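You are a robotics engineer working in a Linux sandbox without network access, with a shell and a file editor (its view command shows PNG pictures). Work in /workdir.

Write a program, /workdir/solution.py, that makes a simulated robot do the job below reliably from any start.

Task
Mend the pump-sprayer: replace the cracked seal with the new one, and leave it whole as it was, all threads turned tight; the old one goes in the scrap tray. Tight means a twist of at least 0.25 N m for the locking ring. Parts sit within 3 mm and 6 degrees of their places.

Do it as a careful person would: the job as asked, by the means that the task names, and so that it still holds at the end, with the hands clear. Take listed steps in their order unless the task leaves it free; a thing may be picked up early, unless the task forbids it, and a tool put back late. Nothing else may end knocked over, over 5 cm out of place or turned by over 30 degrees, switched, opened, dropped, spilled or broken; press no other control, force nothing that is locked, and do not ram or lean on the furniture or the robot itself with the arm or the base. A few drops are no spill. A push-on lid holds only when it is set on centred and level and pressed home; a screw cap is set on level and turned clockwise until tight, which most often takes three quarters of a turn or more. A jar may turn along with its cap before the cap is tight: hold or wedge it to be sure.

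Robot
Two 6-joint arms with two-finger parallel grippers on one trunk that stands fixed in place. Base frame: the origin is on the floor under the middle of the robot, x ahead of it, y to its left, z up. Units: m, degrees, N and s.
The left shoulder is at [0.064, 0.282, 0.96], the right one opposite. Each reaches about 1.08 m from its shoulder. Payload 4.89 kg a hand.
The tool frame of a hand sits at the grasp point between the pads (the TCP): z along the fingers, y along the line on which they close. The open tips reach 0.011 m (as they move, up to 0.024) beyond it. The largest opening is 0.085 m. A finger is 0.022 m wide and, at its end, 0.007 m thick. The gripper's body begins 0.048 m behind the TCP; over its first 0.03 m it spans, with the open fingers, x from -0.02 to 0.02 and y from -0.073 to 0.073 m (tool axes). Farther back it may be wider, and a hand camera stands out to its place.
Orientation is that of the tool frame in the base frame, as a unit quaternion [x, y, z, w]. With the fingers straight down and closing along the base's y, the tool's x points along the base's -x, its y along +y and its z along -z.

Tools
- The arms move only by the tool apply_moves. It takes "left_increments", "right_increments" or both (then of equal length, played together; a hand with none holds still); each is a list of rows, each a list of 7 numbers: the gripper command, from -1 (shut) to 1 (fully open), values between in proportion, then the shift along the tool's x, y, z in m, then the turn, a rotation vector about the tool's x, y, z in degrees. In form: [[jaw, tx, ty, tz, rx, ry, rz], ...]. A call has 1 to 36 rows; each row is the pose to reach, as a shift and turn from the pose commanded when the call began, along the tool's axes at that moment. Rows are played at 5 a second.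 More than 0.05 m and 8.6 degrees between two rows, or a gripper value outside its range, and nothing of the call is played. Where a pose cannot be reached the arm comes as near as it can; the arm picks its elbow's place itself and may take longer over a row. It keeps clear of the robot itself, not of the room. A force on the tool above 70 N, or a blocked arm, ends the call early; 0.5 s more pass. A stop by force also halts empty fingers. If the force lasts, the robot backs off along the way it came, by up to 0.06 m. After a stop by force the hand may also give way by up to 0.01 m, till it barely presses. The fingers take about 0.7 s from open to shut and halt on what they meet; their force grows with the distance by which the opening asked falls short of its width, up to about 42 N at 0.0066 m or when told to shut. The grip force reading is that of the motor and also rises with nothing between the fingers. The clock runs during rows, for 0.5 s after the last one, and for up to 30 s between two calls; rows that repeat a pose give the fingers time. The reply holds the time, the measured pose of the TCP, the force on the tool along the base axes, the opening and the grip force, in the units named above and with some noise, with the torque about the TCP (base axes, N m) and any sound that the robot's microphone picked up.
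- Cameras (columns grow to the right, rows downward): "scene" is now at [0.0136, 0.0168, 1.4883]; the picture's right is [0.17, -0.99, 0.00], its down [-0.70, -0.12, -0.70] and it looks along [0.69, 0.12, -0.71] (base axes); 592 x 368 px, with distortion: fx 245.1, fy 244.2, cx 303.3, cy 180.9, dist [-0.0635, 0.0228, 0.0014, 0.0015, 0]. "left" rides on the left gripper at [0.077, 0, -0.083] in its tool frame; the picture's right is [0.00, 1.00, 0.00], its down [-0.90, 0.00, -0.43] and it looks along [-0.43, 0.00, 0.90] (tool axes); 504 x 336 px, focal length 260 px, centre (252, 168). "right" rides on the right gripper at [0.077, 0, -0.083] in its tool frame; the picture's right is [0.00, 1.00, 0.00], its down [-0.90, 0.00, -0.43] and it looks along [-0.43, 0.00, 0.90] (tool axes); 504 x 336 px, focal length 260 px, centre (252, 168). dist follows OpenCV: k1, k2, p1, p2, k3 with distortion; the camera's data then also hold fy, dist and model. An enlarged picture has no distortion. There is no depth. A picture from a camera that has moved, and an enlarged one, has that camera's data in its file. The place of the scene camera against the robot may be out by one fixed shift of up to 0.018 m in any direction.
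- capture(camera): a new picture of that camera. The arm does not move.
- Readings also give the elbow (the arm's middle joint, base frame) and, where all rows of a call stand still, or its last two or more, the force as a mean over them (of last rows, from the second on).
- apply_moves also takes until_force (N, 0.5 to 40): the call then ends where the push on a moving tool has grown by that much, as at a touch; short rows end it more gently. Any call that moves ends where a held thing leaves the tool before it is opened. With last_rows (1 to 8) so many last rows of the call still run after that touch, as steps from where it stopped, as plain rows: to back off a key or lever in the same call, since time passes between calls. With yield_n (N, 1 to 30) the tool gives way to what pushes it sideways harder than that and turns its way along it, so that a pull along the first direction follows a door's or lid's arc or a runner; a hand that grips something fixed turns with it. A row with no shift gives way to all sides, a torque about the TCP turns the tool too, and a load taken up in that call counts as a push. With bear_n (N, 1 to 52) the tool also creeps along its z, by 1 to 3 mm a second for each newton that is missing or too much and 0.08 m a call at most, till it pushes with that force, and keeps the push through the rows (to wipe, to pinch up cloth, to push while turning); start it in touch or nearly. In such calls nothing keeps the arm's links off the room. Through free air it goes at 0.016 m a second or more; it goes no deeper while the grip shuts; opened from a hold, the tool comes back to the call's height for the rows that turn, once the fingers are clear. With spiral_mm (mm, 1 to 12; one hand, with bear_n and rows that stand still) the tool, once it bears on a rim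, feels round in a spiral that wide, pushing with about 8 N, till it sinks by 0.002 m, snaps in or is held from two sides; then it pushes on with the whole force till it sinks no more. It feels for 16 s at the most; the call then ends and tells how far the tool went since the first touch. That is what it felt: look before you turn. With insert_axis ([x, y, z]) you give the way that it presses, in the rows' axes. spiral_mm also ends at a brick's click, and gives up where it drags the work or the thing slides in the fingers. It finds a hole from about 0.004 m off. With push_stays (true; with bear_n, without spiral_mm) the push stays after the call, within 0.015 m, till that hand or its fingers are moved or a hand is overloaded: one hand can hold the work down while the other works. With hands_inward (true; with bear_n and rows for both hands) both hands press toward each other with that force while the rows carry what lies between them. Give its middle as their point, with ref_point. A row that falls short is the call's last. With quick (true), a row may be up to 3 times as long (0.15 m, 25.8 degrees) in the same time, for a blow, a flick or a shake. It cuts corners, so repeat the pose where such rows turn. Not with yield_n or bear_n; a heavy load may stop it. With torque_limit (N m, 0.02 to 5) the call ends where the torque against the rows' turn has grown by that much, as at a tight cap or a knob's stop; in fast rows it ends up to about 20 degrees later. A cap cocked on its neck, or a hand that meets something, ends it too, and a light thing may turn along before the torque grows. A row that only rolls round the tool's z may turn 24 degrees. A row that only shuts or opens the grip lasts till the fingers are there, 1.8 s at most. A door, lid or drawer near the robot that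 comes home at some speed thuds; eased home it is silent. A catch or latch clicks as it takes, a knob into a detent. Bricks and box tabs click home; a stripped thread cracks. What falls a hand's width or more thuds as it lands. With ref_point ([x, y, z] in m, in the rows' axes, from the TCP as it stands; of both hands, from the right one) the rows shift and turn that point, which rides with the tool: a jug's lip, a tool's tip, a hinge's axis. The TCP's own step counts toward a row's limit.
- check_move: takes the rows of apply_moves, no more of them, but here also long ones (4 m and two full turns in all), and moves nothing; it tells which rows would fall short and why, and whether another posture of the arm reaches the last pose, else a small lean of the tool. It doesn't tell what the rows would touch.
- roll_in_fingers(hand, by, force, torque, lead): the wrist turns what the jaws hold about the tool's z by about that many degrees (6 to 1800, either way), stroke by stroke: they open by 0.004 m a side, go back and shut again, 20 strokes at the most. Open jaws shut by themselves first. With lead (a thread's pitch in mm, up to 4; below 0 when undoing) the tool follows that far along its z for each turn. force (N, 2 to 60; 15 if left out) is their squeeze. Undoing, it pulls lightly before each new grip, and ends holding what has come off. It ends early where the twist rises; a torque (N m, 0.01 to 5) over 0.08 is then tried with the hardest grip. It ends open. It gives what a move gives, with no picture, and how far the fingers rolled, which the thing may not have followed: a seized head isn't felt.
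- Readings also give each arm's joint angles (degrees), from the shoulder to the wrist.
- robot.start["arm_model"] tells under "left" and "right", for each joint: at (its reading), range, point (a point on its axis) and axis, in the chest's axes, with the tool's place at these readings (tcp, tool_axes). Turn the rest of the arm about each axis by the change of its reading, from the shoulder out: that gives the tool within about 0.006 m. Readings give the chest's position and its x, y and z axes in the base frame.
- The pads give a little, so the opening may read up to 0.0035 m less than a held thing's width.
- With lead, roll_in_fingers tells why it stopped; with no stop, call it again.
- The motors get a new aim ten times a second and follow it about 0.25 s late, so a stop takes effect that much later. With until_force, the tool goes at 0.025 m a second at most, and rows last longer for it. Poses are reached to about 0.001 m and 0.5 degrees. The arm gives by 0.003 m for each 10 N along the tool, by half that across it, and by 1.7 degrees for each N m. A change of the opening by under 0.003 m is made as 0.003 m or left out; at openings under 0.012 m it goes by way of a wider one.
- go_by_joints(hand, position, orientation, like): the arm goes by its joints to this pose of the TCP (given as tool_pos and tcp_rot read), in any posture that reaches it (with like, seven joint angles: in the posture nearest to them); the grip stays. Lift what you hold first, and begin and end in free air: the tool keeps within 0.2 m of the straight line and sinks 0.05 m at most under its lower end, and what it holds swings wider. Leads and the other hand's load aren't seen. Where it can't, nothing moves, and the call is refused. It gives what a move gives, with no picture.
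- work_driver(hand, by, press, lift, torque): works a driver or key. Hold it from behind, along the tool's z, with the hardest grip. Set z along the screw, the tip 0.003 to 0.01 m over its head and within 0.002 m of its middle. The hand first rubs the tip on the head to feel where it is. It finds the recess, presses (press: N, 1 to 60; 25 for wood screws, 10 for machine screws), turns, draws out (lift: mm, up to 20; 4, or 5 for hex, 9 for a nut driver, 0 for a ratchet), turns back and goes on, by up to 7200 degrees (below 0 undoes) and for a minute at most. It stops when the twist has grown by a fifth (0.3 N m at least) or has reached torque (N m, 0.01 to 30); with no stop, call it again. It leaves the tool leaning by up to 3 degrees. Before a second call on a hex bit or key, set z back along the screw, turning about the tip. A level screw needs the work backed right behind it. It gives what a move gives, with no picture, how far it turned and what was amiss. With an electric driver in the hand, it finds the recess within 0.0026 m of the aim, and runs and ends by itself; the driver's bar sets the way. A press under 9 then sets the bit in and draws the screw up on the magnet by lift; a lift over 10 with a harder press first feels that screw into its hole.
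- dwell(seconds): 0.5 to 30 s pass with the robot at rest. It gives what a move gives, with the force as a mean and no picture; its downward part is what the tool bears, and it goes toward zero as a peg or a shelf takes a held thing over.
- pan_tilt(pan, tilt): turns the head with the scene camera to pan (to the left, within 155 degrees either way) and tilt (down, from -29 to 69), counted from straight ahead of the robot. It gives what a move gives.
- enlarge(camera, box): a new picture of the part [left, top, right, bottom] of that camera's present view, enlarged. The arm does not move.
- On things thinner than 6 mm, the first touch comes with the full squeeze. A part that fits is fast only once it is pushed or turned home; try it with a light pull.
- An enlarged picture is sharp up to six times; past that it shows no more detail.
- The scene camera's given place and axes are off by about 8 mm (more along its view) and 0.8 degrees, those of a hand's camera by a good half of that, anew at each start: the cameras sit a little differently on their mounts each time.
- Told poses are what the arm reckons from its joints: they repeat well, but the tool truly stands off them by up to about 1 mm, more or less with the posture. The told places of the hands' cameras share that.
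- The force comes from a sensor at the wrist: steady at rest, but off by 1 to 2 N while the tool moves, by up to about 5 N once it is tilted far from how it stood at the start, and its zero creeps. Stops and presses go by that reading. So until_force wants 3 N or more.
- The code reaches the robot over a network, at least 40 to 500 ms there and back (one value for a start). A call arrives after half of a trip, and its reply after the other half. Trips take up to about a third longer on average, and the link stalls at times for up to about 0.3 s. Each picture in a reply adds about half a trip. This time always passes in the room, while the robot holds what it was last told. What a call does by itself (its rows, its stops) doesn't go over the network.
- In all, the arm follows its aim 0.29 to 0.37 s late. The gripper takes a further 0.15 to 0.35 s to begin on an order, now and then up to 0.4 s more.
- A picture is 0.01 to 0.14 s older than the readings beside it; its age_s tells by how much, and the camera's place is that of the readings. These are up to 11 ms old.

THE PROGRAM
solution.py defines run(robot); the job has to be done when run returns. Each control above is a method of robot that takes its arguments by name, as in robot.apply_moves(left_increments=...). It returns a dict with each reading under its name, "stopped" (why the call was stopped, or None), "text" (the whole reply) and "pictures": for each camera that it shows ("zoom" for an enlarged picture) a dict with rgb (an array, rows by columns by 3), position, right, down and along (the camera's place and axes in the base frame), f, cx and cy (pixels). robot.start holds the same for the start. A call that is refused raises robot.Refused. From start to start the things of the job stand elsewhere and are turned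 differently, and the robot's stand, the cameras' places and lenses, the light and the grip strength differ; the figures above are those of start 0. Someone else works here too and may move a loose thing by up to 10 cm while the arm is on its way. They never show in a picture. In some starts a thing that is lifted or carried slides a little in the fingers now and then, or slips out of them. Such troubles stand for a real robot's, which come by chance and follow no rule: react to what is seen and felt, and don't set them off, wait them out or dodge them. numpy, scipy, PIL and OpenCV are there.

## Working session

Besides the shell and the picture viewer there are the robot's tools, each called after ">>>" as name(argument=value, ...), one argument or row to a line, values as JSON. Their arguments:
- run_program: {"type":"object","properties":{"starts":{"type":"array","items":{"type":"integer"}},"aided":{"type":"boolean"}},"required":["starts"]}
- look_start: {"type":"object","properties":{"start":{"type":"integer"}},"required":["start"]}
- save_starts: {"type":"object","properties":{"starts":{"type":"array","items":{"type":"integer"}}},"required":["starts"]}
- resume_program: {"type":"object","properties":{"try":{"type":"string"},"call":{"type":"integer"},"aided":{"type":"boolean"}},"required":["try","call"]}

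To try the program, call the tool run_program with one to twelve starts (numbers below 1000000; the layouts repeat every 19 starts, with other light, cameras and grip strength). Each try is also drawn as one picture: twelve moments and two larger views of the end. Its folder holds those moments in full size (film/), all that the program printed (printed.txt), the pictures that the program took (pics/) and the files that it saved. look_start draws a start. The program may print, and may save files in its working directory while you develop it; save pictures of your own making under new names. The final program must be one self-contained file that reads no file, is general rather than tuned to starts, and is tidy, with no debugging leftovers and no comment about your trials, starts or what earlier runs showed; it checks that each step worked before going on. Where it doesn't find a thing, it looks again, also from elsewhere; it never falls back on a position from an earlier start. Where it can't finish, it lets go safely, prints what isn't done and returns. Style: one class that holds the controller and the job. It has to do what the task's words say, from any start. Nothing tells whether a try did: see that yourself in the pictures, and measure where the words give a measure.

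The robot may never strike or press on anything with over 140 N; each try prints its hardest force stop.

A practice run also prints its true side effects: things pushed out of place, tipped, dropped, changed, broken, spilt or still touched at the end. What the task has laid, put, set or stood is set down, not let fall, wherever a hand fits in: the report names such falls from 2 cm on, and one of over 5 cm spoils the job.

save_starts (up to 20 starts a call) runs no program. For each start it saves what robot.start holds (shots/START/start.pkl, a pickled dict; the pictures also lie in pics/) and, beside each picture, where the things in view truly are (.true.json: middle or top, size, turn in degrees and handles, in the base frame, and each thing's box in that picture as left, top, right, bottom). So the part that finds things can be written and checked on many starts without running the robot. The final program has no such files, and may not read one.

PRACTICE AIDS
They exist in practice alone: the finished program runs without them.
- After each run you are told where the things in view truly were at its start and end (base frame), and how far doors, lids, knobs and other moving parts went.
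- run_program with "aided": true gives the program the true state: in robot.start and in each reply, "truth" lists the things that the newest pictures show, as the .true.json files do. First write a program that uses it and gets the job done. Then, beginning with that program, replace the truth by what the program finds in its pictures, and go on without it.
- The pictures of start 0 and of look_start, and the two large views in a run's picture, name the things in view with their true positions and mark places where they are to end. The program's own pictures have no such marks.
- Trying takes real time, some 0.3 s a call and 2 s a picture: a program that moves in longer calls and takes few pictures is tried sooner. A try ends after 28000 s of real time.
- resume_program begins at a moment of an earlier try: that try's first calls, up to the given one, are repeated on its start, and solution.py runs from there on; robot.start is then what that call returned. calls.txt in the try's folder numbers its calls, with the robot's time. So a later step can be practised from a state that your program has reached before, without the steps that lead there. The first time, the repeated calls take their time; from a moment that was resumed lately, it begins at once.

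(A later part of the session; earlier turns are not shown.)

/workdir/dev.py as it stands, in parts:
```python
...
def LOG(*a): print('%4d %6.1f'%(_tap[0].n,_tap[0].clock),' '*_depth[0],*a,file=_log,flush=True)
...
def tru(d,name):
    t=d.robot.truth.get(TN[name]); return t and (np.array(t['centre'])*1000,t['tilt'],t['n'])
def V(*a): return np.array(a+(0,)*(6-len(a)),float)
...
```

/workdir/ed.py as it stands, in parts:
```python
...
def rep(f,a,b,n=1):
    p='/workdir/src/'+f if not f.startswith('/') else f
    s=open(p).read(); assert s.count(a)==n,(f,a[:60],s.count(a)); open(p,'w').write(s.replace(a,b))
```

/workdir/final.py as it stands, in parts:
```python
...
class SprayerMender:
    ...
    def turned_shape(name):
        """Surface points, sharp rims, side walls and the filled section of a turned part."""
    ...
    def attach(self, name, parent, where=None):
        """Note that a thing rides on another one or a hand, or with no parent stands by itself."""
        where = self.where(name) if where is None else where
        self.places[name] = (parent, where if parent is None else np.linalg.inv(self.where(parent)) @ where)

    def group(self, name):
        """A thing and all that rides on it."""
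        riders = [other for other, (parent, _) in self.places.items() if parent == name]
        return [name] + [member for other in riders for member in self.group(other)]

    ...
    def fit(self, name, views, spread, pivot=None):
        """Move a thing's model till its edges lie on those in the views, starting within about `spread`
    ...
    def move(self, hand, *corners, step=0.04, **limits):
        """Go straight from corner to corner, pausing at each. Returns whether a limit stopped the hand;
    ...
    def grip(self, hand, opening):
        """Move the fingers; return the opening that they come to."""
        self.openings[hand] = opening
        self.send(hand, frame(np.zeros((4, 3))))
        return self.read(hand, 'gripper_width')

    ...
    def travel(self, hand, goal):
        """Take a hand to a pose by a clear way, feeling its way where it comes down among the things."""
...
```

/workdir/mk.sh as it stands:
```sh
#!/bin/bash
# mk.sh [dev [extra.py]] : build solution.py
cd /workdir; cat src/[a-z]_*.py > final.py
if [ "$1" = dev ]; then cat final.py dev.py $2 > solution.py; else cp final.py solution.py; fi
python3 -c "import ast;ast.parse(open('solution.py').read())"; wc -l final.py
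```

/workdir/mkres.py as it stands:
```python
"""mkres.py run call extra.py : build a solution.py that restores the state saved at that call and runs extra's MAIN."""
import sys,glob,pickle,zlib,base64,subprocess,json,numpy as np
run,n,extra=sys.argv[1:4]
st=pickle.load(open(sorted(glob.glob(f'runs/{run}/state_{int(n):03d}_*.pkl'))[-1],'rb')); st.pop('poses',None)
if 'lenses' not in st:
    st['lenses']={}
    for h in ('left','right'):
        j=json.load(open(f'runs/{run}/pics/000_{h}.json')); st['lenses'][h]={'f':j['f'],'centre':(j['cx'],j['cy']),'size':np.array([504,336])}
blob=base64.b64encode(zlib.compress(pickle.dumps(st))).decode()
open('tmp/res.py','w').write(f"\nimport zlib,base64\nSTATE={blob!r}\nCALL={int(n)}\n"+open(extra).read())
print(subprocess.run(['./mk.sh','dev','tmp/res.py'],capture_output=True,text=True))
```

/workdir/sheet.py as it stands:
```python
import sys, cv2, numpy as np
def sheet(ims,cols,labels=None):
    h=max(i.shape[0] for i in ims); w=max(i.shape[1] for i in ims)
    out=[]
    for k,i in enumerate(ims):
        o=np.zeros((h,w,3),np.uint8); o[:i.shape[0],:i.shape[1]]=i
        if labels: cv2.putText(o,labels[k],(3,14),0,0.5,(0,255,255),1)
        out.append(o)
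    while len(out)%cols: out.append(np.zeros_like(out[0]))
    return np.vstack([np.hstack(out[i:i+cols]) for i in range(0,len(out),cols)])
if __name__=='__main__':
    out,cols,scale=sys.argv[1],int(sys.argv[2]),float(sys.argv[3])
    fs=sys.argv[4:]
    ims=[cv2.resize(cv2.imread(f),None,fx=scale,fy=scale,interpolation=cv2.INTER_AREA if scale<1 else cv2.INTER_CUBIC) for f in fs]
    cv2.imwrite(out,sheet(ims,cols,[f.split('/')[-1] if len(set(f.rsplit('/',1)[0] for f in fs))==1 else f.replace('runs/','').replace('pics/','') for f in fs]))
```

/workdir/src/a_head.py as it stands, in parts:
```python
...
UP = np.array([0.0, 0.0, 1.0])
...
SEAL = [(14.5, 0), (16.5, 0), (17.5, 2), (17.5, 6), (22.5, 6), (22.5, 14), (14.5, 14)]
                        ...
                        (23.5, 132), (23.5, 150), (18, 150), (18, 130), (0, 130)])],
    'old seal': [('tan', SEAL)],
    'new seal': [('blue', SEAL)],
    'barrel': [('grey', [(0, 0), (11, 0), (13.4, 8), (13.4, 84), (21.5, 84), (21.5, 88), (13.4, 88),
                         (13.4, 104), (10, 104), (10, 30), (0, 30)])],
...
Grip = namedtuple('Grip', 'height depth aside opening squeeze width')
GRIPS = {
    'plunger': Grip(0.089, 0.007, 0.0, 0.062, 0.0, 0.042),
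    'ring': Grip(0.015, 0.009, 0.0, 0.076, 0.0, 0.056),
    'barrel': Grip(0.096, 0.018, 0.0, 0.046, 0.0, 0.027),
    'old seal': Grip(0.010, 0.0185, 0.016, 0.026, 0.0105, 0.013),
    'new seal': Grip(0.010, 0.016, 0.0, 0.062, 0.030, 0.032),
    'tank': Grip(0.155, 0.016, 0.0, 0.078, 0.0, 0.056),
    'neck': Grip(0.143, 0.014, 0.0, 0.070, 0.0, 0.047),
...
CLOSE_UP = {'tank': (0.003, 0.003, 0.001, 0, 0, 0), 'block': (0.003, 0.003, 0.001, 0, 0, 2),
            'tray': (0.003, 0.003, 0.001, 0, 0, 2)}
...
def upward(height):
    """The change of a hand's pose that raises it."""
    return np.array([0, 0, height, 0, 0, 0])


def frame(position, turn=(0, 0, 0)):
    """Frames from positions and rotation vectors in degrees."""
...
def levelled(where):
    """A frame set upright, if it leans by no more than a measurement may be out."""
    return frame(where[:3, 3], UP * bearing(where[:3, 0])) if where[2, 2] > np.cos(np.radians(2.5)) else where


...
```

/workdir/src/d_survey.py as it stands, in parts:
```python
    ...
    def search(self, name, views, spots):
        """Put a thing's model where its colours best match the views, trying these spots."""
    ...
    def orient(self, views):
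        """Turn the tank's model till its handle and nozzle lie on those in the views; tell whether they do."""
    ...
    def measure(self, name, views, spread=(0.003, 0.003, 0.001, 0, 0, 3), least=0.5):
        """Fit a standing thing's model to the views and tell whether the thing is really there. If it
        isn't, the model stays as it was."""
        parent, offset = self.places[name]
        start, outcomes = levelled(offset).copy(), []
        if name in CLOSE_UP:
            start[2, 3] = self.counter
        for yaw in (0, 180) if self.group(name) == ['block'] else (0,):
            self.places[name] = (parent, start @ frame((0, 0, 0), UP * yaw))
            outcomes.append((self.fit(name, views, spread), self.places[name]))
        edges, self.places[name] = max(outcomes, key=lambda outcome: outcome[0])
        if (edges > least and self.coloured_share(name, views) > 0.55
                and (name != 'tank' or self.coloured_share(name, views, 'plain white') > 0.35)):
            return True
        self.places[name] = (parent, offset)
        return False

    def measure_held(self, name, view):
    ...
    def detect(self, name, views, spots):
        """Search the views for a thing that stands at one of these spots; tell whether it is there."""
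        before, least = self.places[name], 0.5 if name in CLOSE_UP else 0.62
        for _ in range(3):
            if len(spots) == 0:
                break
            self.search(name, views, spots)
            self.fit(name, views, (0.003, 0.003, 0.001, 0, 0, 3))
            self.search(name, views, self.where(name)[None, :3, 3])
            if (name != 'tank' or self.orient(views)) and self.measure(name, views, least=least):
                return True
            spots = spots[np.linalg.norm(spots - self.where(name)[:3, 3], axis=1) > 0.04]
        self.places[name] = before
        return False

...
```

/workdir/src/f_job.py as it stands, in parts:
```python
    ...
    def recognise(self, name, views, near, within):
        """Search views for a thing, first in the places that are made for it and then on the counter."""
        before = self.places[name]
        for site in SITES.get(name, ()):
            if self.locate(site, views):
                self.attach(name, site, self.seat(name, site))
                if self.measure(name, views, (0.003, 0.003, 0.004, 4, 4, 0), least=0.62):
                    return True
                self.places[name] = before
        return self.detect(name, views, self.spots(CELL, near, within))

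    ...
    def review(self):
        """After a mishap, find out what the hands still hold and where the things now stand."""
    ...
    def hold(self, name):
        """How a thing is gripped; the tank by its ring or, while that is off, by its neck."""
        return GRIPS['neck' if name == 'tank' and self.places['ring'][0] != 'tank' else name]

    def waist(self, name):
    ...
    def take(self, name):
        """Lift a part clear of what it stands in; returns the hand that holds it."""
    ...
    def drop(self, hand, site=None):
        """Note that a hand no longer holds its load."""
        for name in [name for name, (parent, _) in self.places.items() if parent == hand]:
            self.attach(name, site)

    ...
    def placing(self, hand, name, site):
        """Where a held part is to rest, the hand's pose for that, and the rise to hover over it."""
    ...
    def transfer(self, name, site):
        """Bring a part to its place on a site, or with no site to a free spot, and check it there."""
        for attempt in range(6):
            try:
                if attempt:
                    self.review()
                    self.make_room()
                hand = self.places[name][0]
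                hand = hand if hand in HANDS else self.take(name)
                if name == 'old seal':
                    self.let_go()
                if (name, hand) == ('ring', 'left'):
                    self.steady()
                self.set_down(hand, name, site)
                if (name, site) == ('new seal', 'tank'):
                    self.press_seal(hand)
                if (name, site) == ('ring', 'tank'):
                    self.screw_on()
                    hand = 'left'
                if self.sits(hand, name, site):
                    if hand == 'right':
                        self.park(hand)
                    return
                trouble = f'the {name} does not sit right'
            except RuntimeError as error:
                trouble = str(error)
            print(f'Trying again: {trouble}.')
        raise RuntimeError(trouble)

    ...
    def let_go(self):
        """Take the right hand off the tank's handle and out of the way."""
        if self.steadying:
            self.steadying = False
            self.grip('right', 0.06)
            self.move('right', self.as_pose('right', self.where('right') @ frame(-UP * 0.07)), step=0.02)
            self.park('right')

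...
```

View /workdir/tmp/s.png

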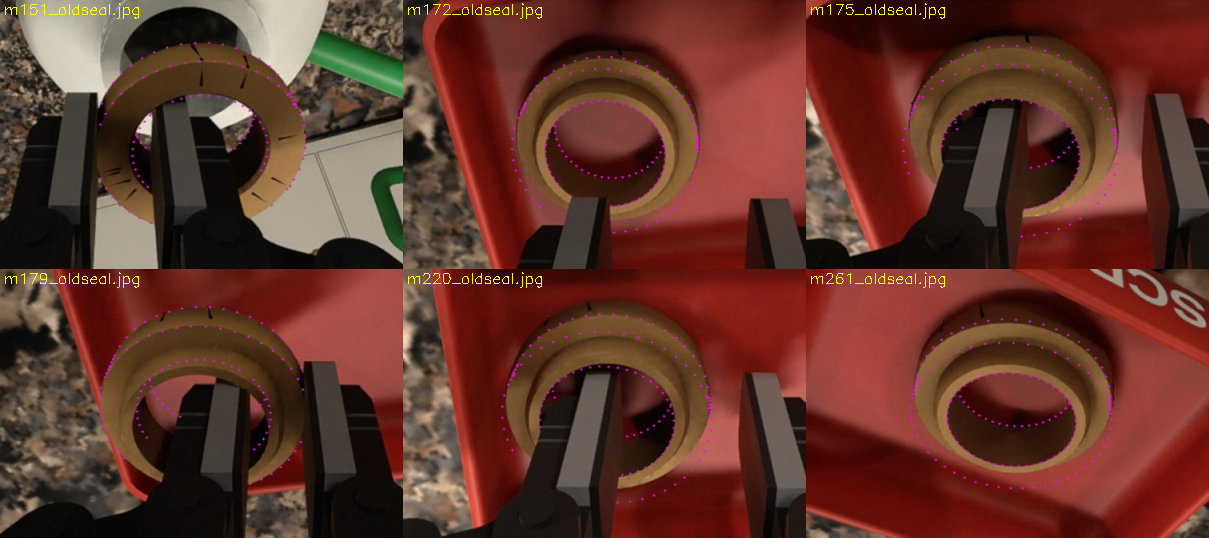

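```bash
cd /workdir && cat ed.py && cat > tmp/p.py <<'EOF'
from ed import rep
rep('a_head.py',"""    'old seal': [('tan', SEAL)],
""","""    'old seal': [('tan', SEAL)],
    'upturned old seal': [('tan', [(radius, 14 - height) for radius, height in reversed(SEAL)])],
""")
rep('a_head.py',"""    'old seal': Grip(0.010, 0.0185, 0.016, 0.026, 0.0105, 0.013),
""","""    'old seal': Grip(0.010, 0.0185, 0.016, 0.026, 0.0105, 0.013),
    'loose old seal': Grip(0.0075, 0.0185, 0.016, 0.026, 0.0105, 0.013),
""")
rep('d_survey.py',"""        parent, offset = self.places[name]
        start, outcomes = levelled(offset).copy(), []
        if name in CLOSE_UP:
            start[2, 3] = self.counter
        for yaw in (0, 180) if self.group(name) == ['block'] else (0,):
            self.places[name] = (parent, start @ frame((0, 0, 0), UP * yaw))
            outcomes.append((self.fit(name, views, spread), self.places[name]))
        edges, self.places[name] = max(outcomes, key=lambda outcome: outcome[0])
""","""        (parent, offset), shapes = self.places[name], [self.shapes[name]]
        start, outcomes, before = levelled(offset).copy(), [], shapes[0]
        if name in CLOSE_UP:
            start[2, 3] = self.counter
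        if name == 'old seal' and parent != 'tank':
            shapes = [self.turned_shape(name), self.turned_shape('upturned old seal')]
        for shape, yaw in itertools.product(shapes, (0, 180) if self.group(name) == ['block'] else (0,)):
            self.places[name], self.shapes[name] = (parent, start @ frame((0, 0, 0), UP * yaw)), shape
            outcomes.append((self.fit(name, views, spread), self.places[name], shape))
        edges, self.places[name], self.shapes[name] = max(outcomes, key=lambda outcome: outcome[0])
""")
rep('d_survey.py',"""        self.places[name] = (parent, offset)
        return False
""","""        self.places[name], self.shapes[name] = (parent, offset), before
        return False
""")
rep('d_survey.py',"""        before, least = self.places[name], 0.5 if name in CLOSE_UP else 0.62
""","""        before = self.places[name]
        least, raised = (0.5, 0.001) if name in CLOSE_UP else (0.62, 0.003)
        spread = (0.003, 0.003, raised, 0, 0, 3)
""")
rep('d_survey.py',"""            self.fit(name, views, (0.003, 0.003, 0.001, 0, 0, 3))
            self.search(name, views, self.where(name)[None, :3, 3])
            if (name != 'tank' or self.orient(views)) and self.measure(name, views, least=least):
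""","""            self.fit(name, views, spread)
            self.search(name, views, self.where(name)[None, :3, 3])
            if (name != 'tank' or self.orient(views)) and self.measure(name, views, spread, least):
""")
rep('f_job.py','''        """How a thing is gripped; the tank by its ring or, while that is off, by its neck."""
        return GRIPS['neck' if name == 'tank' and self.places['ring'][0] != 'tank' else name]
''','''        """How a thing is gripped: the tank by its ring or, while that is off, by its neck; the old
        seal lower down where no neck is in the way."""
        if name == 'old seal' and self.places[name][0] != 'tank':
            return GRIPS['loose old seal']
        return GRIPS['neck' if name == 'tank' and self.places['ring'][0] != 'tank' else name]
''')
rep('f_job.py',"""                if attempt:
                    self.review()
""","""                if attempt > 1:
                    self.let_go()
                    self.stand = np.eye(4)
                if attempt:
                    self.review()
""")
EOF
PYTHONPATH=. python3 tmp/p.py && cat > tmp/x1.py <<'EOF'
def MAIN(d):
    # let the old seal fall from a height at several places and recover it
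    d.take('old seal'); d.let_go()
    rng=np.random.default_rng(1)
    for k,(where,h) in enumerate((('tray',0.2),('free',0.12),('tray',0.22),('free',0.2))):
        if k: d.take('old seal')
        seat,pose,rise=d.placing('left','old seal','tray' if where=='tray' else None)
        d.travel('left',pose+upward(h)+V(0,0,0,0,20,0))
        d.grip('left',0.026)
        for j in range(3):
            try: d.move('left',d.pose('left')+V(0,0,0,0,-25,0),d.pose('left'))
            except RuntimeError as e: LOG(e)
        d.drop('left')
        LOG('=======',where,h)
        try:
            d.review(); LOG('TRUE',tru(d,'old seal'),d.where('old seal')[:3,3]*1000); d.transfer('old seal','tray'); print(k,'ok',d.robot.n)
        except RuntimeError as e: print(k,'ERR',e); return
EOF
python3 mkres.py 055_start400 141 tmp/x1.py | cut -c1-200
```

```text
import sys
def rep(f,a,b,n=1):
    p='/workdir/src/'+f if not f.startswith('/') else f
    s=open(p).read(); assert s.count(a)==n,(f,a[:60],s.count(a)); open(p,'w').write(s.replace(a,b))
CompletedProcess(args=['./mk.sh', 'dev', 'tmp/res.py'], returncode=0, stdout='1560 final.py\n', stderr='')
```

>>> resume_program(
  try="055_start400",
  call=141,
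  aided=true,
)

```text
start 400: the program ran to its end; ended at 966 s after 184 calls; force stops 0; side effects: ps old seal on the floor; ps old seal was dropped, not set down; picture: runs/059_start400/film.png
truly, at the start (base frame, m): pump sprayer tank middle [0.679, -0.061, 0.985], turned -70.0 degrees; new seal middle [0.557, -0.116, 0.917], turned 121.0 degrees; pump barrel middle [0.678, -0.057, 1.036], turned -70.0 degrees; pump plunger middle [0.678, -0.057, 1.069], turned -70.0 degrees; locking ring middle [0.678, -0.057, 1.061], turned -70.0 degrees; scrap top [0.434, 0.041, 0.914], turned -69.0 degrees; parts block middle [0.532, 0.151, 0.935], turned -45.0 degrees; scrap tray middle [0.434, 0.041, 0.922], turned -69.0 degrees
truly, at the end (base frame, m): pump sprayer tank middle [0.641, -0.015, 0.985], turned -70.0 degrees; new seal middle [0.557, -0.116, 0.917], turned 121.0 degrees; pump barrel middle [0.553, 0.172, 0.967], turned -135.0 degrees; pump plunger middle [0.514, 0.131, 0.964], turned -75.0 degrees; locking ring middle [0.475, -0.07, 0.925], turned 45.0 degrees; cracked seal middle [-1.647, -0.42, 0.023], turned -143.0 degrees; scrap top [0.435, 0.04, 0.914], turned -70.0 degrees; leaflet middle [0.858, 0.071, 1.043], turned -43.0 degrees; parts block middle [0.532, 0.151, 0.935], turned -45.0 degrees
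truly, parts that move: sink unit cupboard door turns from 0 (shut) to 94 (open) degrees: 0 at the start, 0 to 0 on the way, 0 at the end
0 ok 221
Trying again: the right hand cannot get at the old seal.
Trying again: the left hand was stopped: stopped in row 14 (left hand): the arm was blocked; the commanded pose is now the measured one.
Trying again: the left hand was stopped: stopped in row 14 (left hand): the arm was blocked; the commanded pose is now the measured one.
Trying again: the left hand was stopped: stopped in row 14 (left hand): the arm was blocked; the commanded pose is now the measured one.
Trying again: the right hand cannot get at the old seal.
Trying again: the left hand was stopped: stopped in row 14 (left hand): the arm was blocked; the commanded pose is now the measured one.
1 ERR the left hand was stopped: stopped in row 14 (left hand): the arm was blocked; the commanded pose is now the measured one
```

```bash
cd /workdir && grep -n "=====\|TRUE\|old seal\|RAISE\|!!" runs/059_start400/log.txt | grep -v "on tank: FAIL" | cut -c1-185 | sed -n 6,62p
```

```text
21: 161  446.6  ======= tray 0.2
34: 174  472.8   measure old seal on tray: FAIL e0.00 c-1.00 at [433.   41.  913.5] lean 0.0 moved [0. 0. 0.] err [  73.  -327.  -370.5] truetilt 1 rel [-0.  0.  4.] 
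35: 174  472.8   > detect old seal
36: 174  472.8    measure old seal on None: ok e0.64 c0.72 at [ 637.  -119.7  906.8] lean 0.0 moved [-0.2  2.2 -2.7] err [ 277.  -487.7 -377.2] truetilt 1  
47: 174  472.8  TRUE (array([ 360.,  368., 1291.]), 1, 174) [ 637.  -119.7  906.8]
48: 174  472.8  > transfer old seal tray
49: 174  472.8   > take old seal
51: 174  472.8    > grasp left old seal
54: 177  505.9     measure old seal on None: FAIL e0.39 c-1.00 at [ 637.  -119.7  906.8] lean 0.0 moved [0. 0. 0.] err [-24.   30.3 -47.2] truetilt 10  
55: 177  505.9     > find old seal
61: 181  515.5      measure old seal on tray: FAIL e0.00 c-1.00 at [433.2  41.1 913.5] lean 0.0 moved [0. 0. 0.] err [ -33.8   20.1 -340.5] truetilt 0 rel [-0.  -0.   3.8] 
62: 181  515.5      > detect old seal
63: 181  515.5       measure old seal on None: ok e0.70 c0.79 at [ 639.3 -125.6  909.4] lean 0.0 moved [-2.9 -1.6 -0.1] err [ 172.3 -146.6 -344.6] truetilt 0  
67: 185  536.7     measure old seal on None: FAIL e0.46 c-1.00 at [ 639.3 -125.6  909.4] lean 0.0 moved [0. 0. 0.] err [-20.7  33.4 -44.6] truetilt 10  
68: 185  536.7     > find old seal
74: 189  546.1      measure old seal on tray: FAIL e0.00 c-1.00 at [432.9  41.1 913.5] lean 0.0 moved [0. 0. 0.] err [ -33.1   21.1 -340.5] truetilt 1 rel [0.  0.  3.9] 
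75: 189  546.1      > detect old seal
76: 189  546.1       measure old seal on None: ok e0.72 c0.77 at [ 635.9 -120.6  909.4] lean 0.0 moved [-0.3  0.4 -0.1] err [ 169.9 -140.6 -344.6] truetilt 1  
80: 193  566.7     measure old seal on None: FAIL e0.49 c-1.00 at [ 635.9 -120.6  909.4] lean 0.0 moved [0. 0. 0.] err [-15.1  35.4 -43.6] truetilt 10  
81: 193  566.7     > find old seal
83: 194  571.6         !! apply_moves ['heard: thud']
88: 197  575.1      measure old seal on tray: FAIL e0.00 c-1.00 at [432.9  41.  913.5] lean 0.0 moved [0. 0. 0.] err [-167.1  237.     3.5] truetilt 0 rel [0.  0.  3.9] 
89: 197  575.1      > detect old seal
90: 197  575.1       measure old seal on None: ok e0.84 c0.99 at [ 600.  -196.5  907.3] lean 0.0 moved [-1.7  1.9 -2.2] err [ 0.  -0.5 -2.7] truetilt 0  
94: 201  591.2     measure old seal on None: ok e0.87 c0.94 at [ 600.7 -195.2  906.5] lean 0.4 moved [ 0.7  1.2 -0.7] err [ 0.8  0.8 -3.5] truetilt 0  
96: 204  596.2     measure old seal on None: ok e0.91 c0.97 at [ 600.8 -195.4  907.7] lean 0.4 moved [ 0.1 -0.2  1.2] err [ 0.8  0.7 -2.3] truetilt 0  
100: 208  602.8    measure old seal on left: ok e0.89 c0.95 at [ 600.6 -195.4  938.8] lean 1.4 moved [-0.1  0.1 -0.5] err [-0.2  0.6 -1.2] truetilt 0 rel [ 0.  16.1 26.1] w 12.3 N 14.7
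102: 208  602.8   > set_down left old seal tray
106: 212  609.8    measure old seal on left: ok e0.86 c0.96 at [458.7  37.7 943.2] lean 0.7 moved [ 0.6  0.1 -0.3] err [ 0.6  0.7 -1.8] truetilt 2 rel [-0.6 16.3 26.4] w 12.3 N 14.7
108: 214  614.7    > release left old seal tray
110: 215  616.7     > strip left old seal
113: 221  623.2   measure old seal on tray: ok e0.69 c0.76 at [433.8  39.8 909.7] lean 0.7 moved [ 0.8 -0.  -2. ] err [ 0.9 -0.2 -4.3] truetilt 0 rel [-0.8 -0.3  1.1] 
114: 221  623.2  > take old seal
116: 221  623.2   > grasp left old seal
119: 223  625.4    measure old seal on tray: ok e0.73 c0.78 at [434.1  40.  909.9] lean 0.1 moved [ 0.4  0.  -0.4] err [ 1.2 -0.  -4.1] truetilt 0 rel [-1.  -0.8  0.7] 
122: 226  630.7    measure old seal on tray: ok e0.80 c0.83 at [433.7  40.1 911.8] lean 1.1 moved [-0.4  0.2  1.4] err [ 0.6  0.2 -2.2] truetilt 0 rel [-0.7 -0.5  2. ] 
126: 230  637.6   measure old seal on left: ok e0.87 c0.95 at [433.9  40.3 942.4] lean 0.8 moved [ 0.5 -0.3 -1.1] err [-0.   0.3 -1.6] truetilt 1 rel [-0.8 16.2 26.9] w 12.9 N 14.6
129: 233  649.5     !! apply_moves ['heard: thud, thud, thud, thud']
131: 236  659.0  ======= free 0.12
144: 249  684.5   measure old seal on tray: FAIL e0.00 c-1.00 at [433.9  40.6 913.5] lean 0.0 moved [0. 0. 0.] err [2080.9  460.6  897.5] truetilt 90 rel [-0.  0.  4.] 
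145: 249  684.5   > detect old seal
146: 249  684.5    measure old seal on None: FAIL e0.60 c-1.00 at [759.9 387.2 909.5] lean 0.0 moved [0. 0. 0.] err [2406.9  807.2  893.5] truetilt 90  
147: 249  684.5    measure old seal on None: FAIL e0.56 c-1.00 at [793.9 342.6 909.5] lean 0.0 moved [0. 0. 0.] err [2440.9  762.6  893.5] truetilt 90  
148: 249  684.5    measure old seal on None: FAIL e0.54 c-1.00 at [727.1 361.7 909.5] lean 0.0 moved [0. 0. 0.] err [2374.1  781.7  893.5] truetilt 90  
149: 249  684.5   > find old seal
157: 253  703.0    measure old seal on tray: FAIL e0.00 c-1.00 at [433.8  40.1 913.5] lean 0.0 moved [0. 0. 0.] err [2080.8  460.1  897.5] truetilt 90 rel [0. 0. 4.] 
158: 253  703.0    > detect old seal
159: 253  703.0     measure old seal on None: FAIL e0.51 c-1.00 at [502.5 215.4 909.5] lean 0.0 moved [0. 0. 0.] err [2149.5  635.4  893.5] truetilt 90  
160: 253  703.0     measure old seal on None: FAIL e0.54 c-1.00 at [604.5 141.9 909.5] lean 0.0 moved [0. 0. 0.] err [2251.5  561.9  893.5] truetilt 90  
161: 253  703.0     measure old seal on None: FAIL e0.51 c-1.00 at [754.  359.5 909.5] lean 0.0 moved [0. 0. 0.] err [2401.   779.5  893.5] truetilt 90  
168: 255  710.5    measure old seal on tray: FAIL e0.00 c-1.00 at [433.6  40.  913.5] lean 0.0 moved [0. 0. 0.] err [2080.6  460.   897.5] truetilt 90 rel [-0.  0.  4.] 
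169: 255  710.5    > detect old seal
170: 255  710.5     measure old seal on None: ok e0.79 c0.84 at [731.7 406.6 910.4] lean 0.0 moved [ 5.1 -6.3  0.9] err [2378.7  826.6  894.4] truetilt 90  
182: 256  718.7  TRUE (array([-1647.,  -420.,    23.]), 90, 256) [731.7 406.6 910.4]
183: 256  718.7  > transfer old seal tray
184: 256  718.7   > take old seal
186: 256  718.7    > grasp right old seal
```

View /workdir/runs/059_start400/film.png

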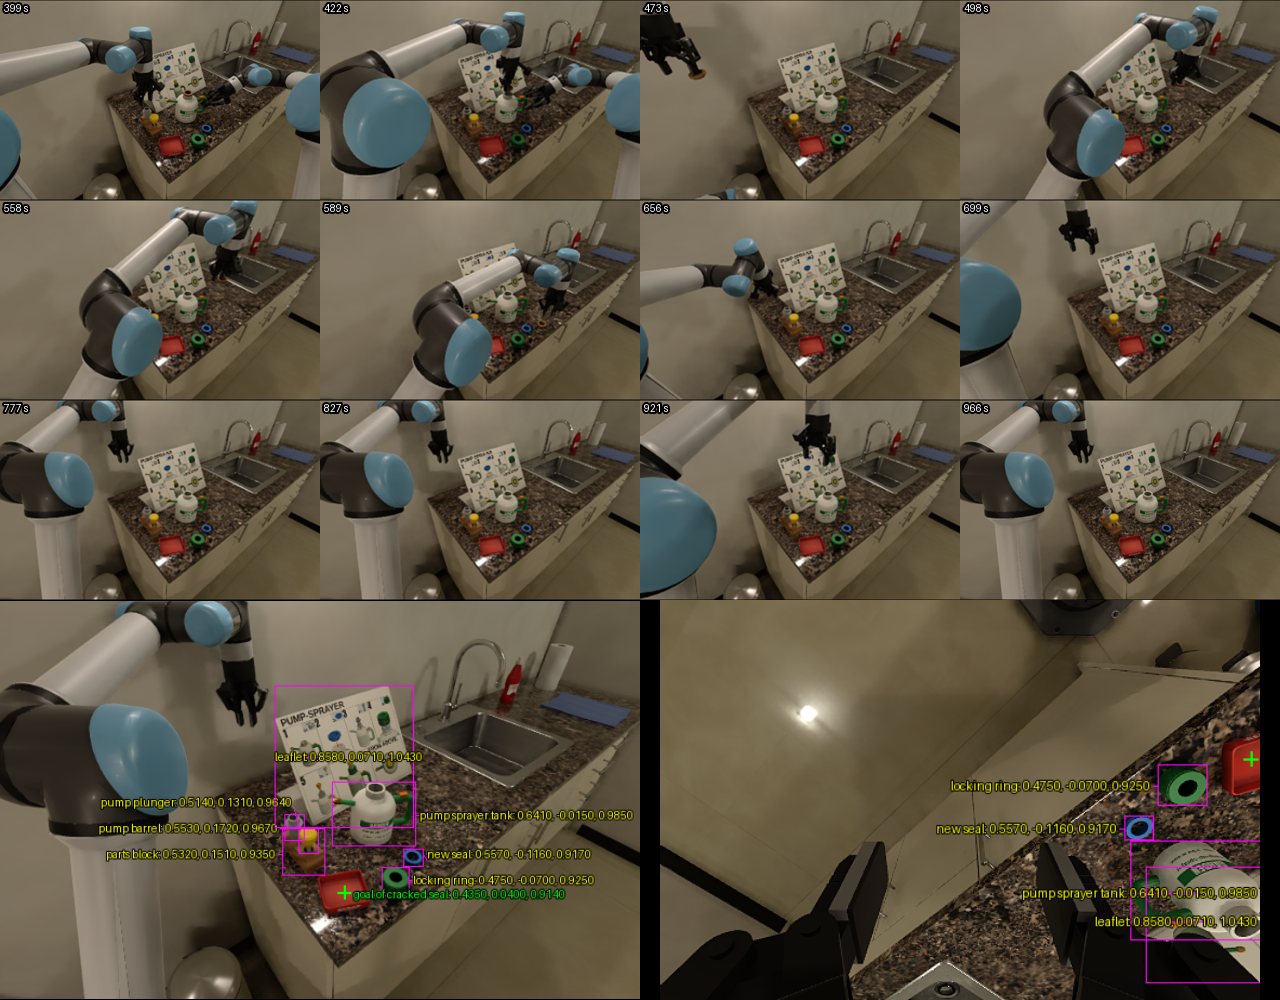

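```bash
cd /workdir && sed -n '184,240p' runs/059_start400/log.txt | grep -v "measure" | cut -c1-170; ls runs/059_start400/film
```

```text
 256  718.7   > take old seal
 256  718.7    > let_go
 256  718.7    > grasp right old seal
 256  718.7     RAISE grasp RuntimeError('the right hand cannot get at the old seal')
 256  718.7    RAISE take RuntimeError('the right hand cannot get at the old seal')
 256  718.7   > review
 256  718.7    travel left [ 557.2   49.6 1269.5  143.3    0.     0. ]
 258  732.8    travel left [ 557.2   49.6 1269.5   68.3    0.     0. ]
 260  736.5    travel left [ 493.1   97.4 1269.5  113.3  -22.     0. ]
 262  739.4    travel left [ 396.8  169.1 1229.5  143.3   20.     0. ]
 264  743.1    travel left [ 557.2   49.6 1269.5  218.3    0.     0. ]
 266  747.5    travel left [ 493.1   97.4 1269.5  253.3  -15.     0. ]
 268  750.2    travel left [ 360.  420. 1300.  180.    0.    0.]
 269  754.3    > detect old seal
 269  754.3    > detect ring
 269  754.3    > detect new seal
 269  754.3   > make_room
 269  754.3   > take old seal
 269  754.3    > let_go
 269  754.3    > grasp left old seal
 269  754.3     travel left [774.7 334.8 982.2 180.8   0.    0. ]
 270  777.4   > let_go
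 270  777.4   > review
 270  777.4    travel left [ 557.2   49.6 1269.5  143.3    0.     0. ]
 271  780.6       !! apply_moves ['the left forearm leant on something, up to 15 N', 'stops so far: 1']
 272  780.6    travel left [ 557.2   49.6 1269.5   68.3    0.     0. ]
 273  784.1       !! apply_moves ['stops so far: 1']
 274  784.1    travel left [ 493.    97.4 1269.5  113.3  -22.     0. ]
 275  787.0       !! apply_moves ['stops so far: 1']
 276  787.0    travel left [ 396.8  169.1 1229.5  143.3   20.     0. ]
 277  790.7       !! apply_moves ['stops so far: 1']
 278  790.7    travel left [ 557.2   49.6 1269.5  218.3    0.     0. ]
 279  795.2       !! apply_moves ['stops so far: 1']
 280  795.2    travel left [ 493.    97.4 1269.5  253.3  -15.     0. ]
 281  797.8       !! apply_moves ['stops so far: 1']
 282  797.8    travel left [ 360.  420. 1300.  180.    0.    0.]
 283  801.9       !! apply_moves ['stops so far: 1']
00_399s.png
01_422s.png
02_473s.png
03_498s.png
04_558s.png
05_589s.png
06_656s.png
07_699s.png
08_777s.png
09_827s.png
10_921s.png
11_966s.png
```

```bash
cd /workdir && cat mkres.py && cat > tmp/p.py <<'EOF'
from ed import rep
rep('d_survey.py',"""        before = self.places[name]
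        least, raised = (0.5, 0.001) if name in CLOSE_UP else (0.62, 0.003)
        spread = (0.003, 0.003, raised, 0, 0, 3)
""","""        before, spread = self.places[name], (0.003, 0.003, 0.001 if name in CLOSE_UP else 0.003, 0, 0, 3)
        least = 0.5 if name in CLOSE_UP else 0.8 if name == 'old seal' else 0.62   # a counter may have tan flecks
""")
EOF
PYTHONPATH=. python3 tmp/p.py && cat > tmp/x1.py <<'EOF'
def MAIN(d):
    d.steadying=False; d.openings.update(left=0.026,right=0.06)
    d.attach('old seal',None,frame((0.437,0.14,1.13)))
    d.review(); LOG('TRUE',tru(d,'old seal'),d.where('old seal')[:3,3]*1000); d.transfer('old seal','tray'); print('ok',d.robot.n)
EOF
python3 mkres.py 050_start380 141 tmp/x1.py | cut -c1-200
```

```text
"""mkres.py run call extra.py : build a solution.py that restores the state saved at that call and runs extra's MAIN."""
import sys,glob,pickle,zlib,base64,subprocess,json,numpy as np
run,n,extra=sys.argv[1:4]
st=pickle.load(open(sorted(glob.glob(f'runs/{run}/state_{int(n):03d}_*.pkl'))[-1],'rb')); st.pop('poses',None)
if 'lenses' not in st:
    st['lenses']={}
    for h in ('left','right'):
        j=json.load(open(f'runs/{run}/pics/000_{h}.json')); st['lenses'][h]={'f':j['f'],'centre':(j['cx'],j['cy']),'size':np.array([504,336])}
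blob=base64.b64encode(zlib.compress(pickle.dumps(st))).decode()
open('tmp/res.py','w').write(f"\nimport zlib,base64\nSTATE={blob!r}\nCALL={int(n)}\n"+open(extra).read())
print(subprocess.run(['./mk.sh','dev','tmp/res.py'],capture_output=True,text=True))
CompletedProcess(args=['./mk.sh', 'dev', 'tmp/res.py'], returncode=0, stdout='1559 final.py\n', stderr='')
```

>>> resume_program(
  try="050_start380",
  call=156,
  aided=true,
)

```text
start 380: the program ran to its end; ended at 587 s after 49 calls; force stops 0; side effects: none; picture: runs/060_start380/film.png
truly, at the start (base frame, m): pump sprayer tank middle [0.627, 0.055, 0.985], turned -60.0 degrees; new seal middle [0.535, 0.038, 0.917], turned 116.0 degrees; pump barrel middle [0.625, 0.058, 1.036], turned -60.0 degrees; pump plunger middle [0.625, 0.058, 1.069], turned -60.0 degrees; locking ring middle [0.625, 0.058, 1.061], turned -60.0 degrees; scrap top [0.411, 0.131, 0.914], turned -67.0 degrees; scrap tray middle [0.411, 0.131, 0.922], turned -67.0 degrees; parts block middle [0.497, 0.257, 0.935], turned -45.0 degrees
truly, at the end (base frame, m): pump sprayer tank middle [0.674, 0.062, 0.985], turned -76.0 degrees; new seal middle [0.535, 0.038, 0.917], turned 116.0 degrees; pump barrel middle [0.518, 0.276, 0.967], turned -46.0 degrees; pump plunger middle [0.478, 0.237, 0.964], turned -75.0 degrees; locking ring middle [0.595, -0.055, 0.925], turned -85.0 degrees; cracked seal middle [0.408, 0.126, 0.921], turned 103.0 degrees; scrap top [0.41, 0.128, 0.914], turned -67.0 degrees; scrap tray middle [0.41, 0.128, 0.922], turned -67.0 degrees; parts block middle [0.497, 0.257, 0.935], turned -45.0 degrees; leaflet middle [0.766, 0.321, 1.043], turned -41.0 degrees
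truly, parts that move: sink unit cupboard door turns from 0 (shut) to 94 (open) degrees: 0 at the start, 0 to 0 on the way, 0 at the end
ok 190
```

```bash
cd /workdir && grep "=====\|TRUE\|old seal\|RAISE\|!!\|grip\|guarded" runs/060_start380/log.txt | grep -v "on tank: FAIL" | cut -c1-185 | head -50
```

```text
 155  487.3   measure old seal on tray: FAIL e0.61 c-1.00 at [409.9 130.5 913.9] lean 0.0 moved [0. 0. 0.] err [-8.1 16.5 -0.1] truetilt 180 rel [0.  0.  4.2] 
 155  487.3   > detect old seal
 155  487.3    measure old seal on None: FAIL e0.83 c0.55 at [415.7 112.3 909.9] lean 0.0 moved [0. 0. 0.] err [-2.3 -1.7 -4.1] truetilt 180  
 155  487.3    measure old seal on None: FAIL e0.38 c-1.00 at [633.7  -9.  909.9] lean 0.0 moved [0. 0. 0.] err [ 215.7 -123.    -4.1] truetilt 180  
 155  487.3    measure old seal on None: FAIL e0.52 c-1.00 at [424.4 220.2 909.9] lean 0.0 moved [0. 0. 0.] err [  6.4 106.2  -4.1] truetilt 180  
 155  487.3   > find old seal
 159  506.8    measure old seal on tray: FAIL e0.47 c-1.00 at [409.6 130.7 913.9] lean 0.0 moved [0. 0. 0.] err [-8.4 16.7 -0.1] truetilt 180 rel [0. 0. 4.] 
 159  506.8    > detect old seal
 159  506.8     measure old seal on None: ok e0.93 c0.63 at [418.1 113.1 908.5] lean 0.0 moved [-1.2  1.4 -1.4] err [ 0.1 -0.9 -5.5] truetilt 180  
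 160  514.5  TRUE (array([418., 114., 921.]), 180, 160) [418.1 113.1 908.5]
 160  514.5  > transfer old seal tray
 160  514.5   > take old seal
 160  514.5    > grasp left old seal
 162  541.5     guarded left free short [ 1.6 -0.7  0.7] z 981.6 F [-0.1  0.4  1.1]
 163  541.5     measure old seal on None: ok e0.85 c0.87 at [419.4 113.7 910.9] lean 0.2 moved [1.3 0.6 2.4] err [ 1.4 -0.3 -3.1] truetilt 180  
 165  547.1     guarded left free short [-0.6 -0.1  0.7] z 937.6 F [1.  0.7 3.2]
 166  547.1     measure old seal on None: ok e0.88 c0.95 at [418.6 113.6 912.9] lean 0.5 moved [-0.8 -0.1  1.9] err [ 0.6 -0.4 -1.1] truetilt 180  
 168  551.6     grip left 0.0105 -> 0.0123 N 6.2 F [-0.2  1.   6.4]
 169  554.6    guarded left free short [ 0.2  0.2 -2. ] z 966.1 F [ 0.3  0.9 -0.9]
 170  554.6    measure old seal on left: ok e0.86 c0.98 at [419.6 113.8 941.2] lean 1.0 moved [0.9 0.  0.4] err [ 0.7 -0.2 -0.8] truetilt 180 rel [ -0.8 -15.9  24.9] w 12.3 N 7.5
 170  554.6   > set_down left old seal tray
 173  557.2    measure old seal on left: ok e0.87 c0.96 at [434.7 126.9 944.1] lean 0.4 moved [-0.6 -0.6 -0. ] err [-0.2 -1.1 -0.9] truetilt 179 rel [ -0.2 -16.6  24.9] w 12.3 N 7.3
 175  562.8    guarded left stop short [0.1 0.  6.6] z 938.3 F [-0.4  0.2  2.4]
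 175  562.8    > release left old seal tray
 176  565.3     grip left 0.026 -> 0.026 N 0.0 F [-0.6  0.6  0.7]
 176  565.3     > strip left old seal
 177  567.6      guarded left stop short [ 0.  -0.3 18. ] z 938.2 F [-1.6  0.3  0.5]
 181  574.6      guarded left stop short [ 0.5  0.  17.6] z 937.8 F [-0.9  0.6  2.9]
 185  581.7      guarded left stop short [ 0.6 -0.6 17.5] z 937.7 F [0.5 0.3 4.1]
 190  586.6   measure old seal on tray: ok e0.84 c0.84 at [409.1 126.  911.2] lean 0.1 moved [ 0.5 -0.2 -0.9] err [ 1.1 -0.1 -2.8] truetilt 180 rel [-0.3  0.1  2.3] 
```

```bash
cd /workdir && ls runs/060_start380/pics | grep png | tail -12 | tr '\n' ' '; python3 sheet.py tmp/s.png 3 0.8 $(ls runs/060_start380/pics/*left.png | tail -6) && echo ok
```

```text
213_zoom.png 216_zoom.png 220_zoom.png 222_zoom.png 223_zoom.png 228_left.png 231_left.png 233_left.png 235_left.png 237_left.png 239_left.png 241_zoom.png ok
```

View /workdir/tmp/s.png

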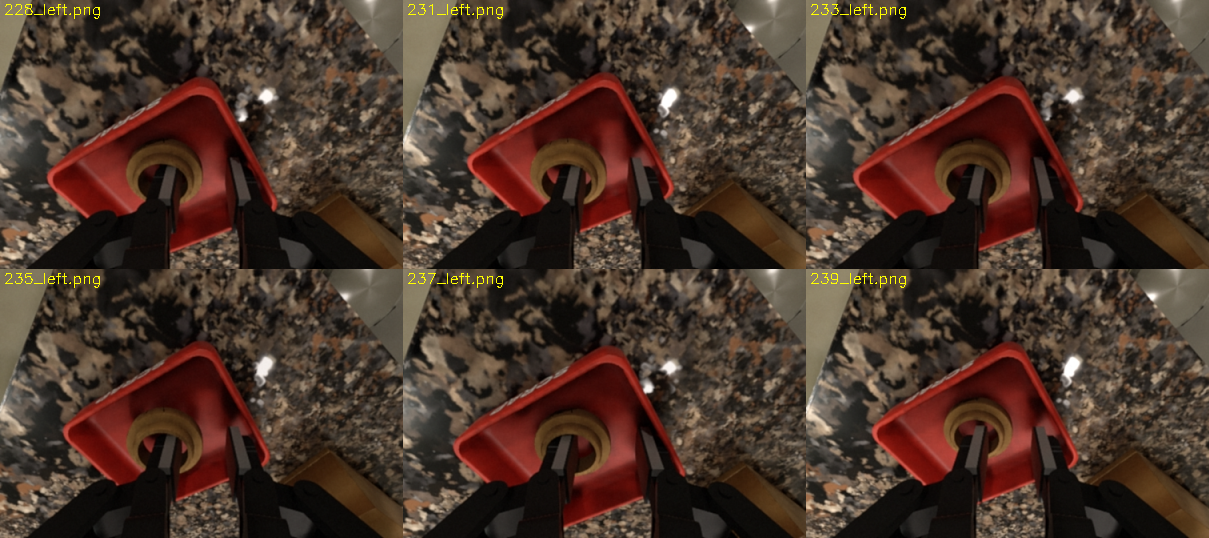

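```bash
cd /workdir && for f in runs/055_*/log.txt; do echo -n "$f: "; awk '/> strip/{s=1;next} s&&/guarded/{printf "%s ", $0 ~ /stop/ ? "stop" : "free"; match($0,/short \[[^]]*\]/); printf "%s ", substr($0,RSTART+6,RLENGTH-6)} s&&/measure old seal/{match($0,/rel \[[^]]*\]/); print substr($0,RSTART,RLENGTH); s=0}' $f; done; cat tmp/x12.py | head -30
```

```text
runs/055_start399/log.txt: stop [ 0.6 -0.8 13.4] rel [-0.1 -0.6  1.1]
runs/055_start400/log.txt: stop [ 0.6 -0.2 13.3] rel [ 0.2 -1.   0.9]
runs/055_start401/log.txt: stop [ 0.6 -0.1 14.9] rel [ 0.5 -1.5  1.5]
runs/055_start403/log.txt: stop [ 0.6 -0.3 12.7] rel [ 0.7 -0.2 -0.2]
runs/055_start407/log.txt: stop [ 0.4 -0.4 13.1] rel [-0.4 -0.9  1.2]
runs/055_start408/log.txt: stop [ 0.8 -0.2 13.3] rel [ 0.1 -0.7  0.1]
runs/055_start409/log.txt: stop [ 0.8 -0.6 12.5] rel [-0.3  0.9  1.3]
runs/055_start410/log.txt: stop [ 0.3 -0.5 13.5] rel [-0.8 -0.4  1.6]
runs/055_start411/log.txt: stop [ 0.6 -0.4 13.5] rel [-0.6 -1.   1.6]
runs/055_start412/log.txt: stop [ 0.1 -0.3 14. ] rel [-0.1 -0.7  2.4]
def MAIN(d):
    h='left'; name='old seal'
    d.take(name); d.let_go()
    def rel(tag):
        d.robot.capture(camera=h); t=tru(d,name); loc=(np.linalg.inv(d.where(h))@np.r_[t[0]/1000,1])[:3]*1000
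        LOG('rel',tag,loc,t[1],'w %.1f'%(d.read(h,'gripper_width')*1000),'F',d.read(h,'contact_force'))
    def release(hand,name,site):
        rel('down'); d.attach(name,site); d.grip(h,.026); rel('open'); p=d.pose(h)
        d.move(h,p-V(0,0,.010),step=.002,until_force=15); rel('pushed')
        d.move(h,p+V(0,0,.016),step=.004); rel('up')
    d.release=release
    d.set_down(h,name,'tray')
    az0=d.pose(h)[3]
    for k in range(16):
        t=tru(d,name)[0]/1000; az=az0+(k*7%19-9)
        if t[2]>.926: LOG('STUCK'); break
        p=V(t[0],t[1],t[2]-.007+.0055+.0235,az); p[:3]+=heading(az+90)*.016*np.sign((d.pose(h)[:3]-t)@heading(az+90))
        d.move(h,p+V(0,0,.016)); d.move(h,p,step=.004); d.grip(h,.011)
        q=p.copy(); q[:2]+=d.where("tray")[:2,3]-t[:2]-(p-V(*t))[:2]*.4
        d.move(h,p+V(0,0,.008),q+V(0,0,.008)); d.move(h,q-V(0,0,.005),step=.004,until_force=6); release(h,name,'tray')
```

```bash
cd /workdir && sed -i "s/'loose old seal': Grip(0.0075/'loose old seal': Grip(0.0085/" src/a_head.py && ./mk.sh dev
```

```text
1559 final.py
```

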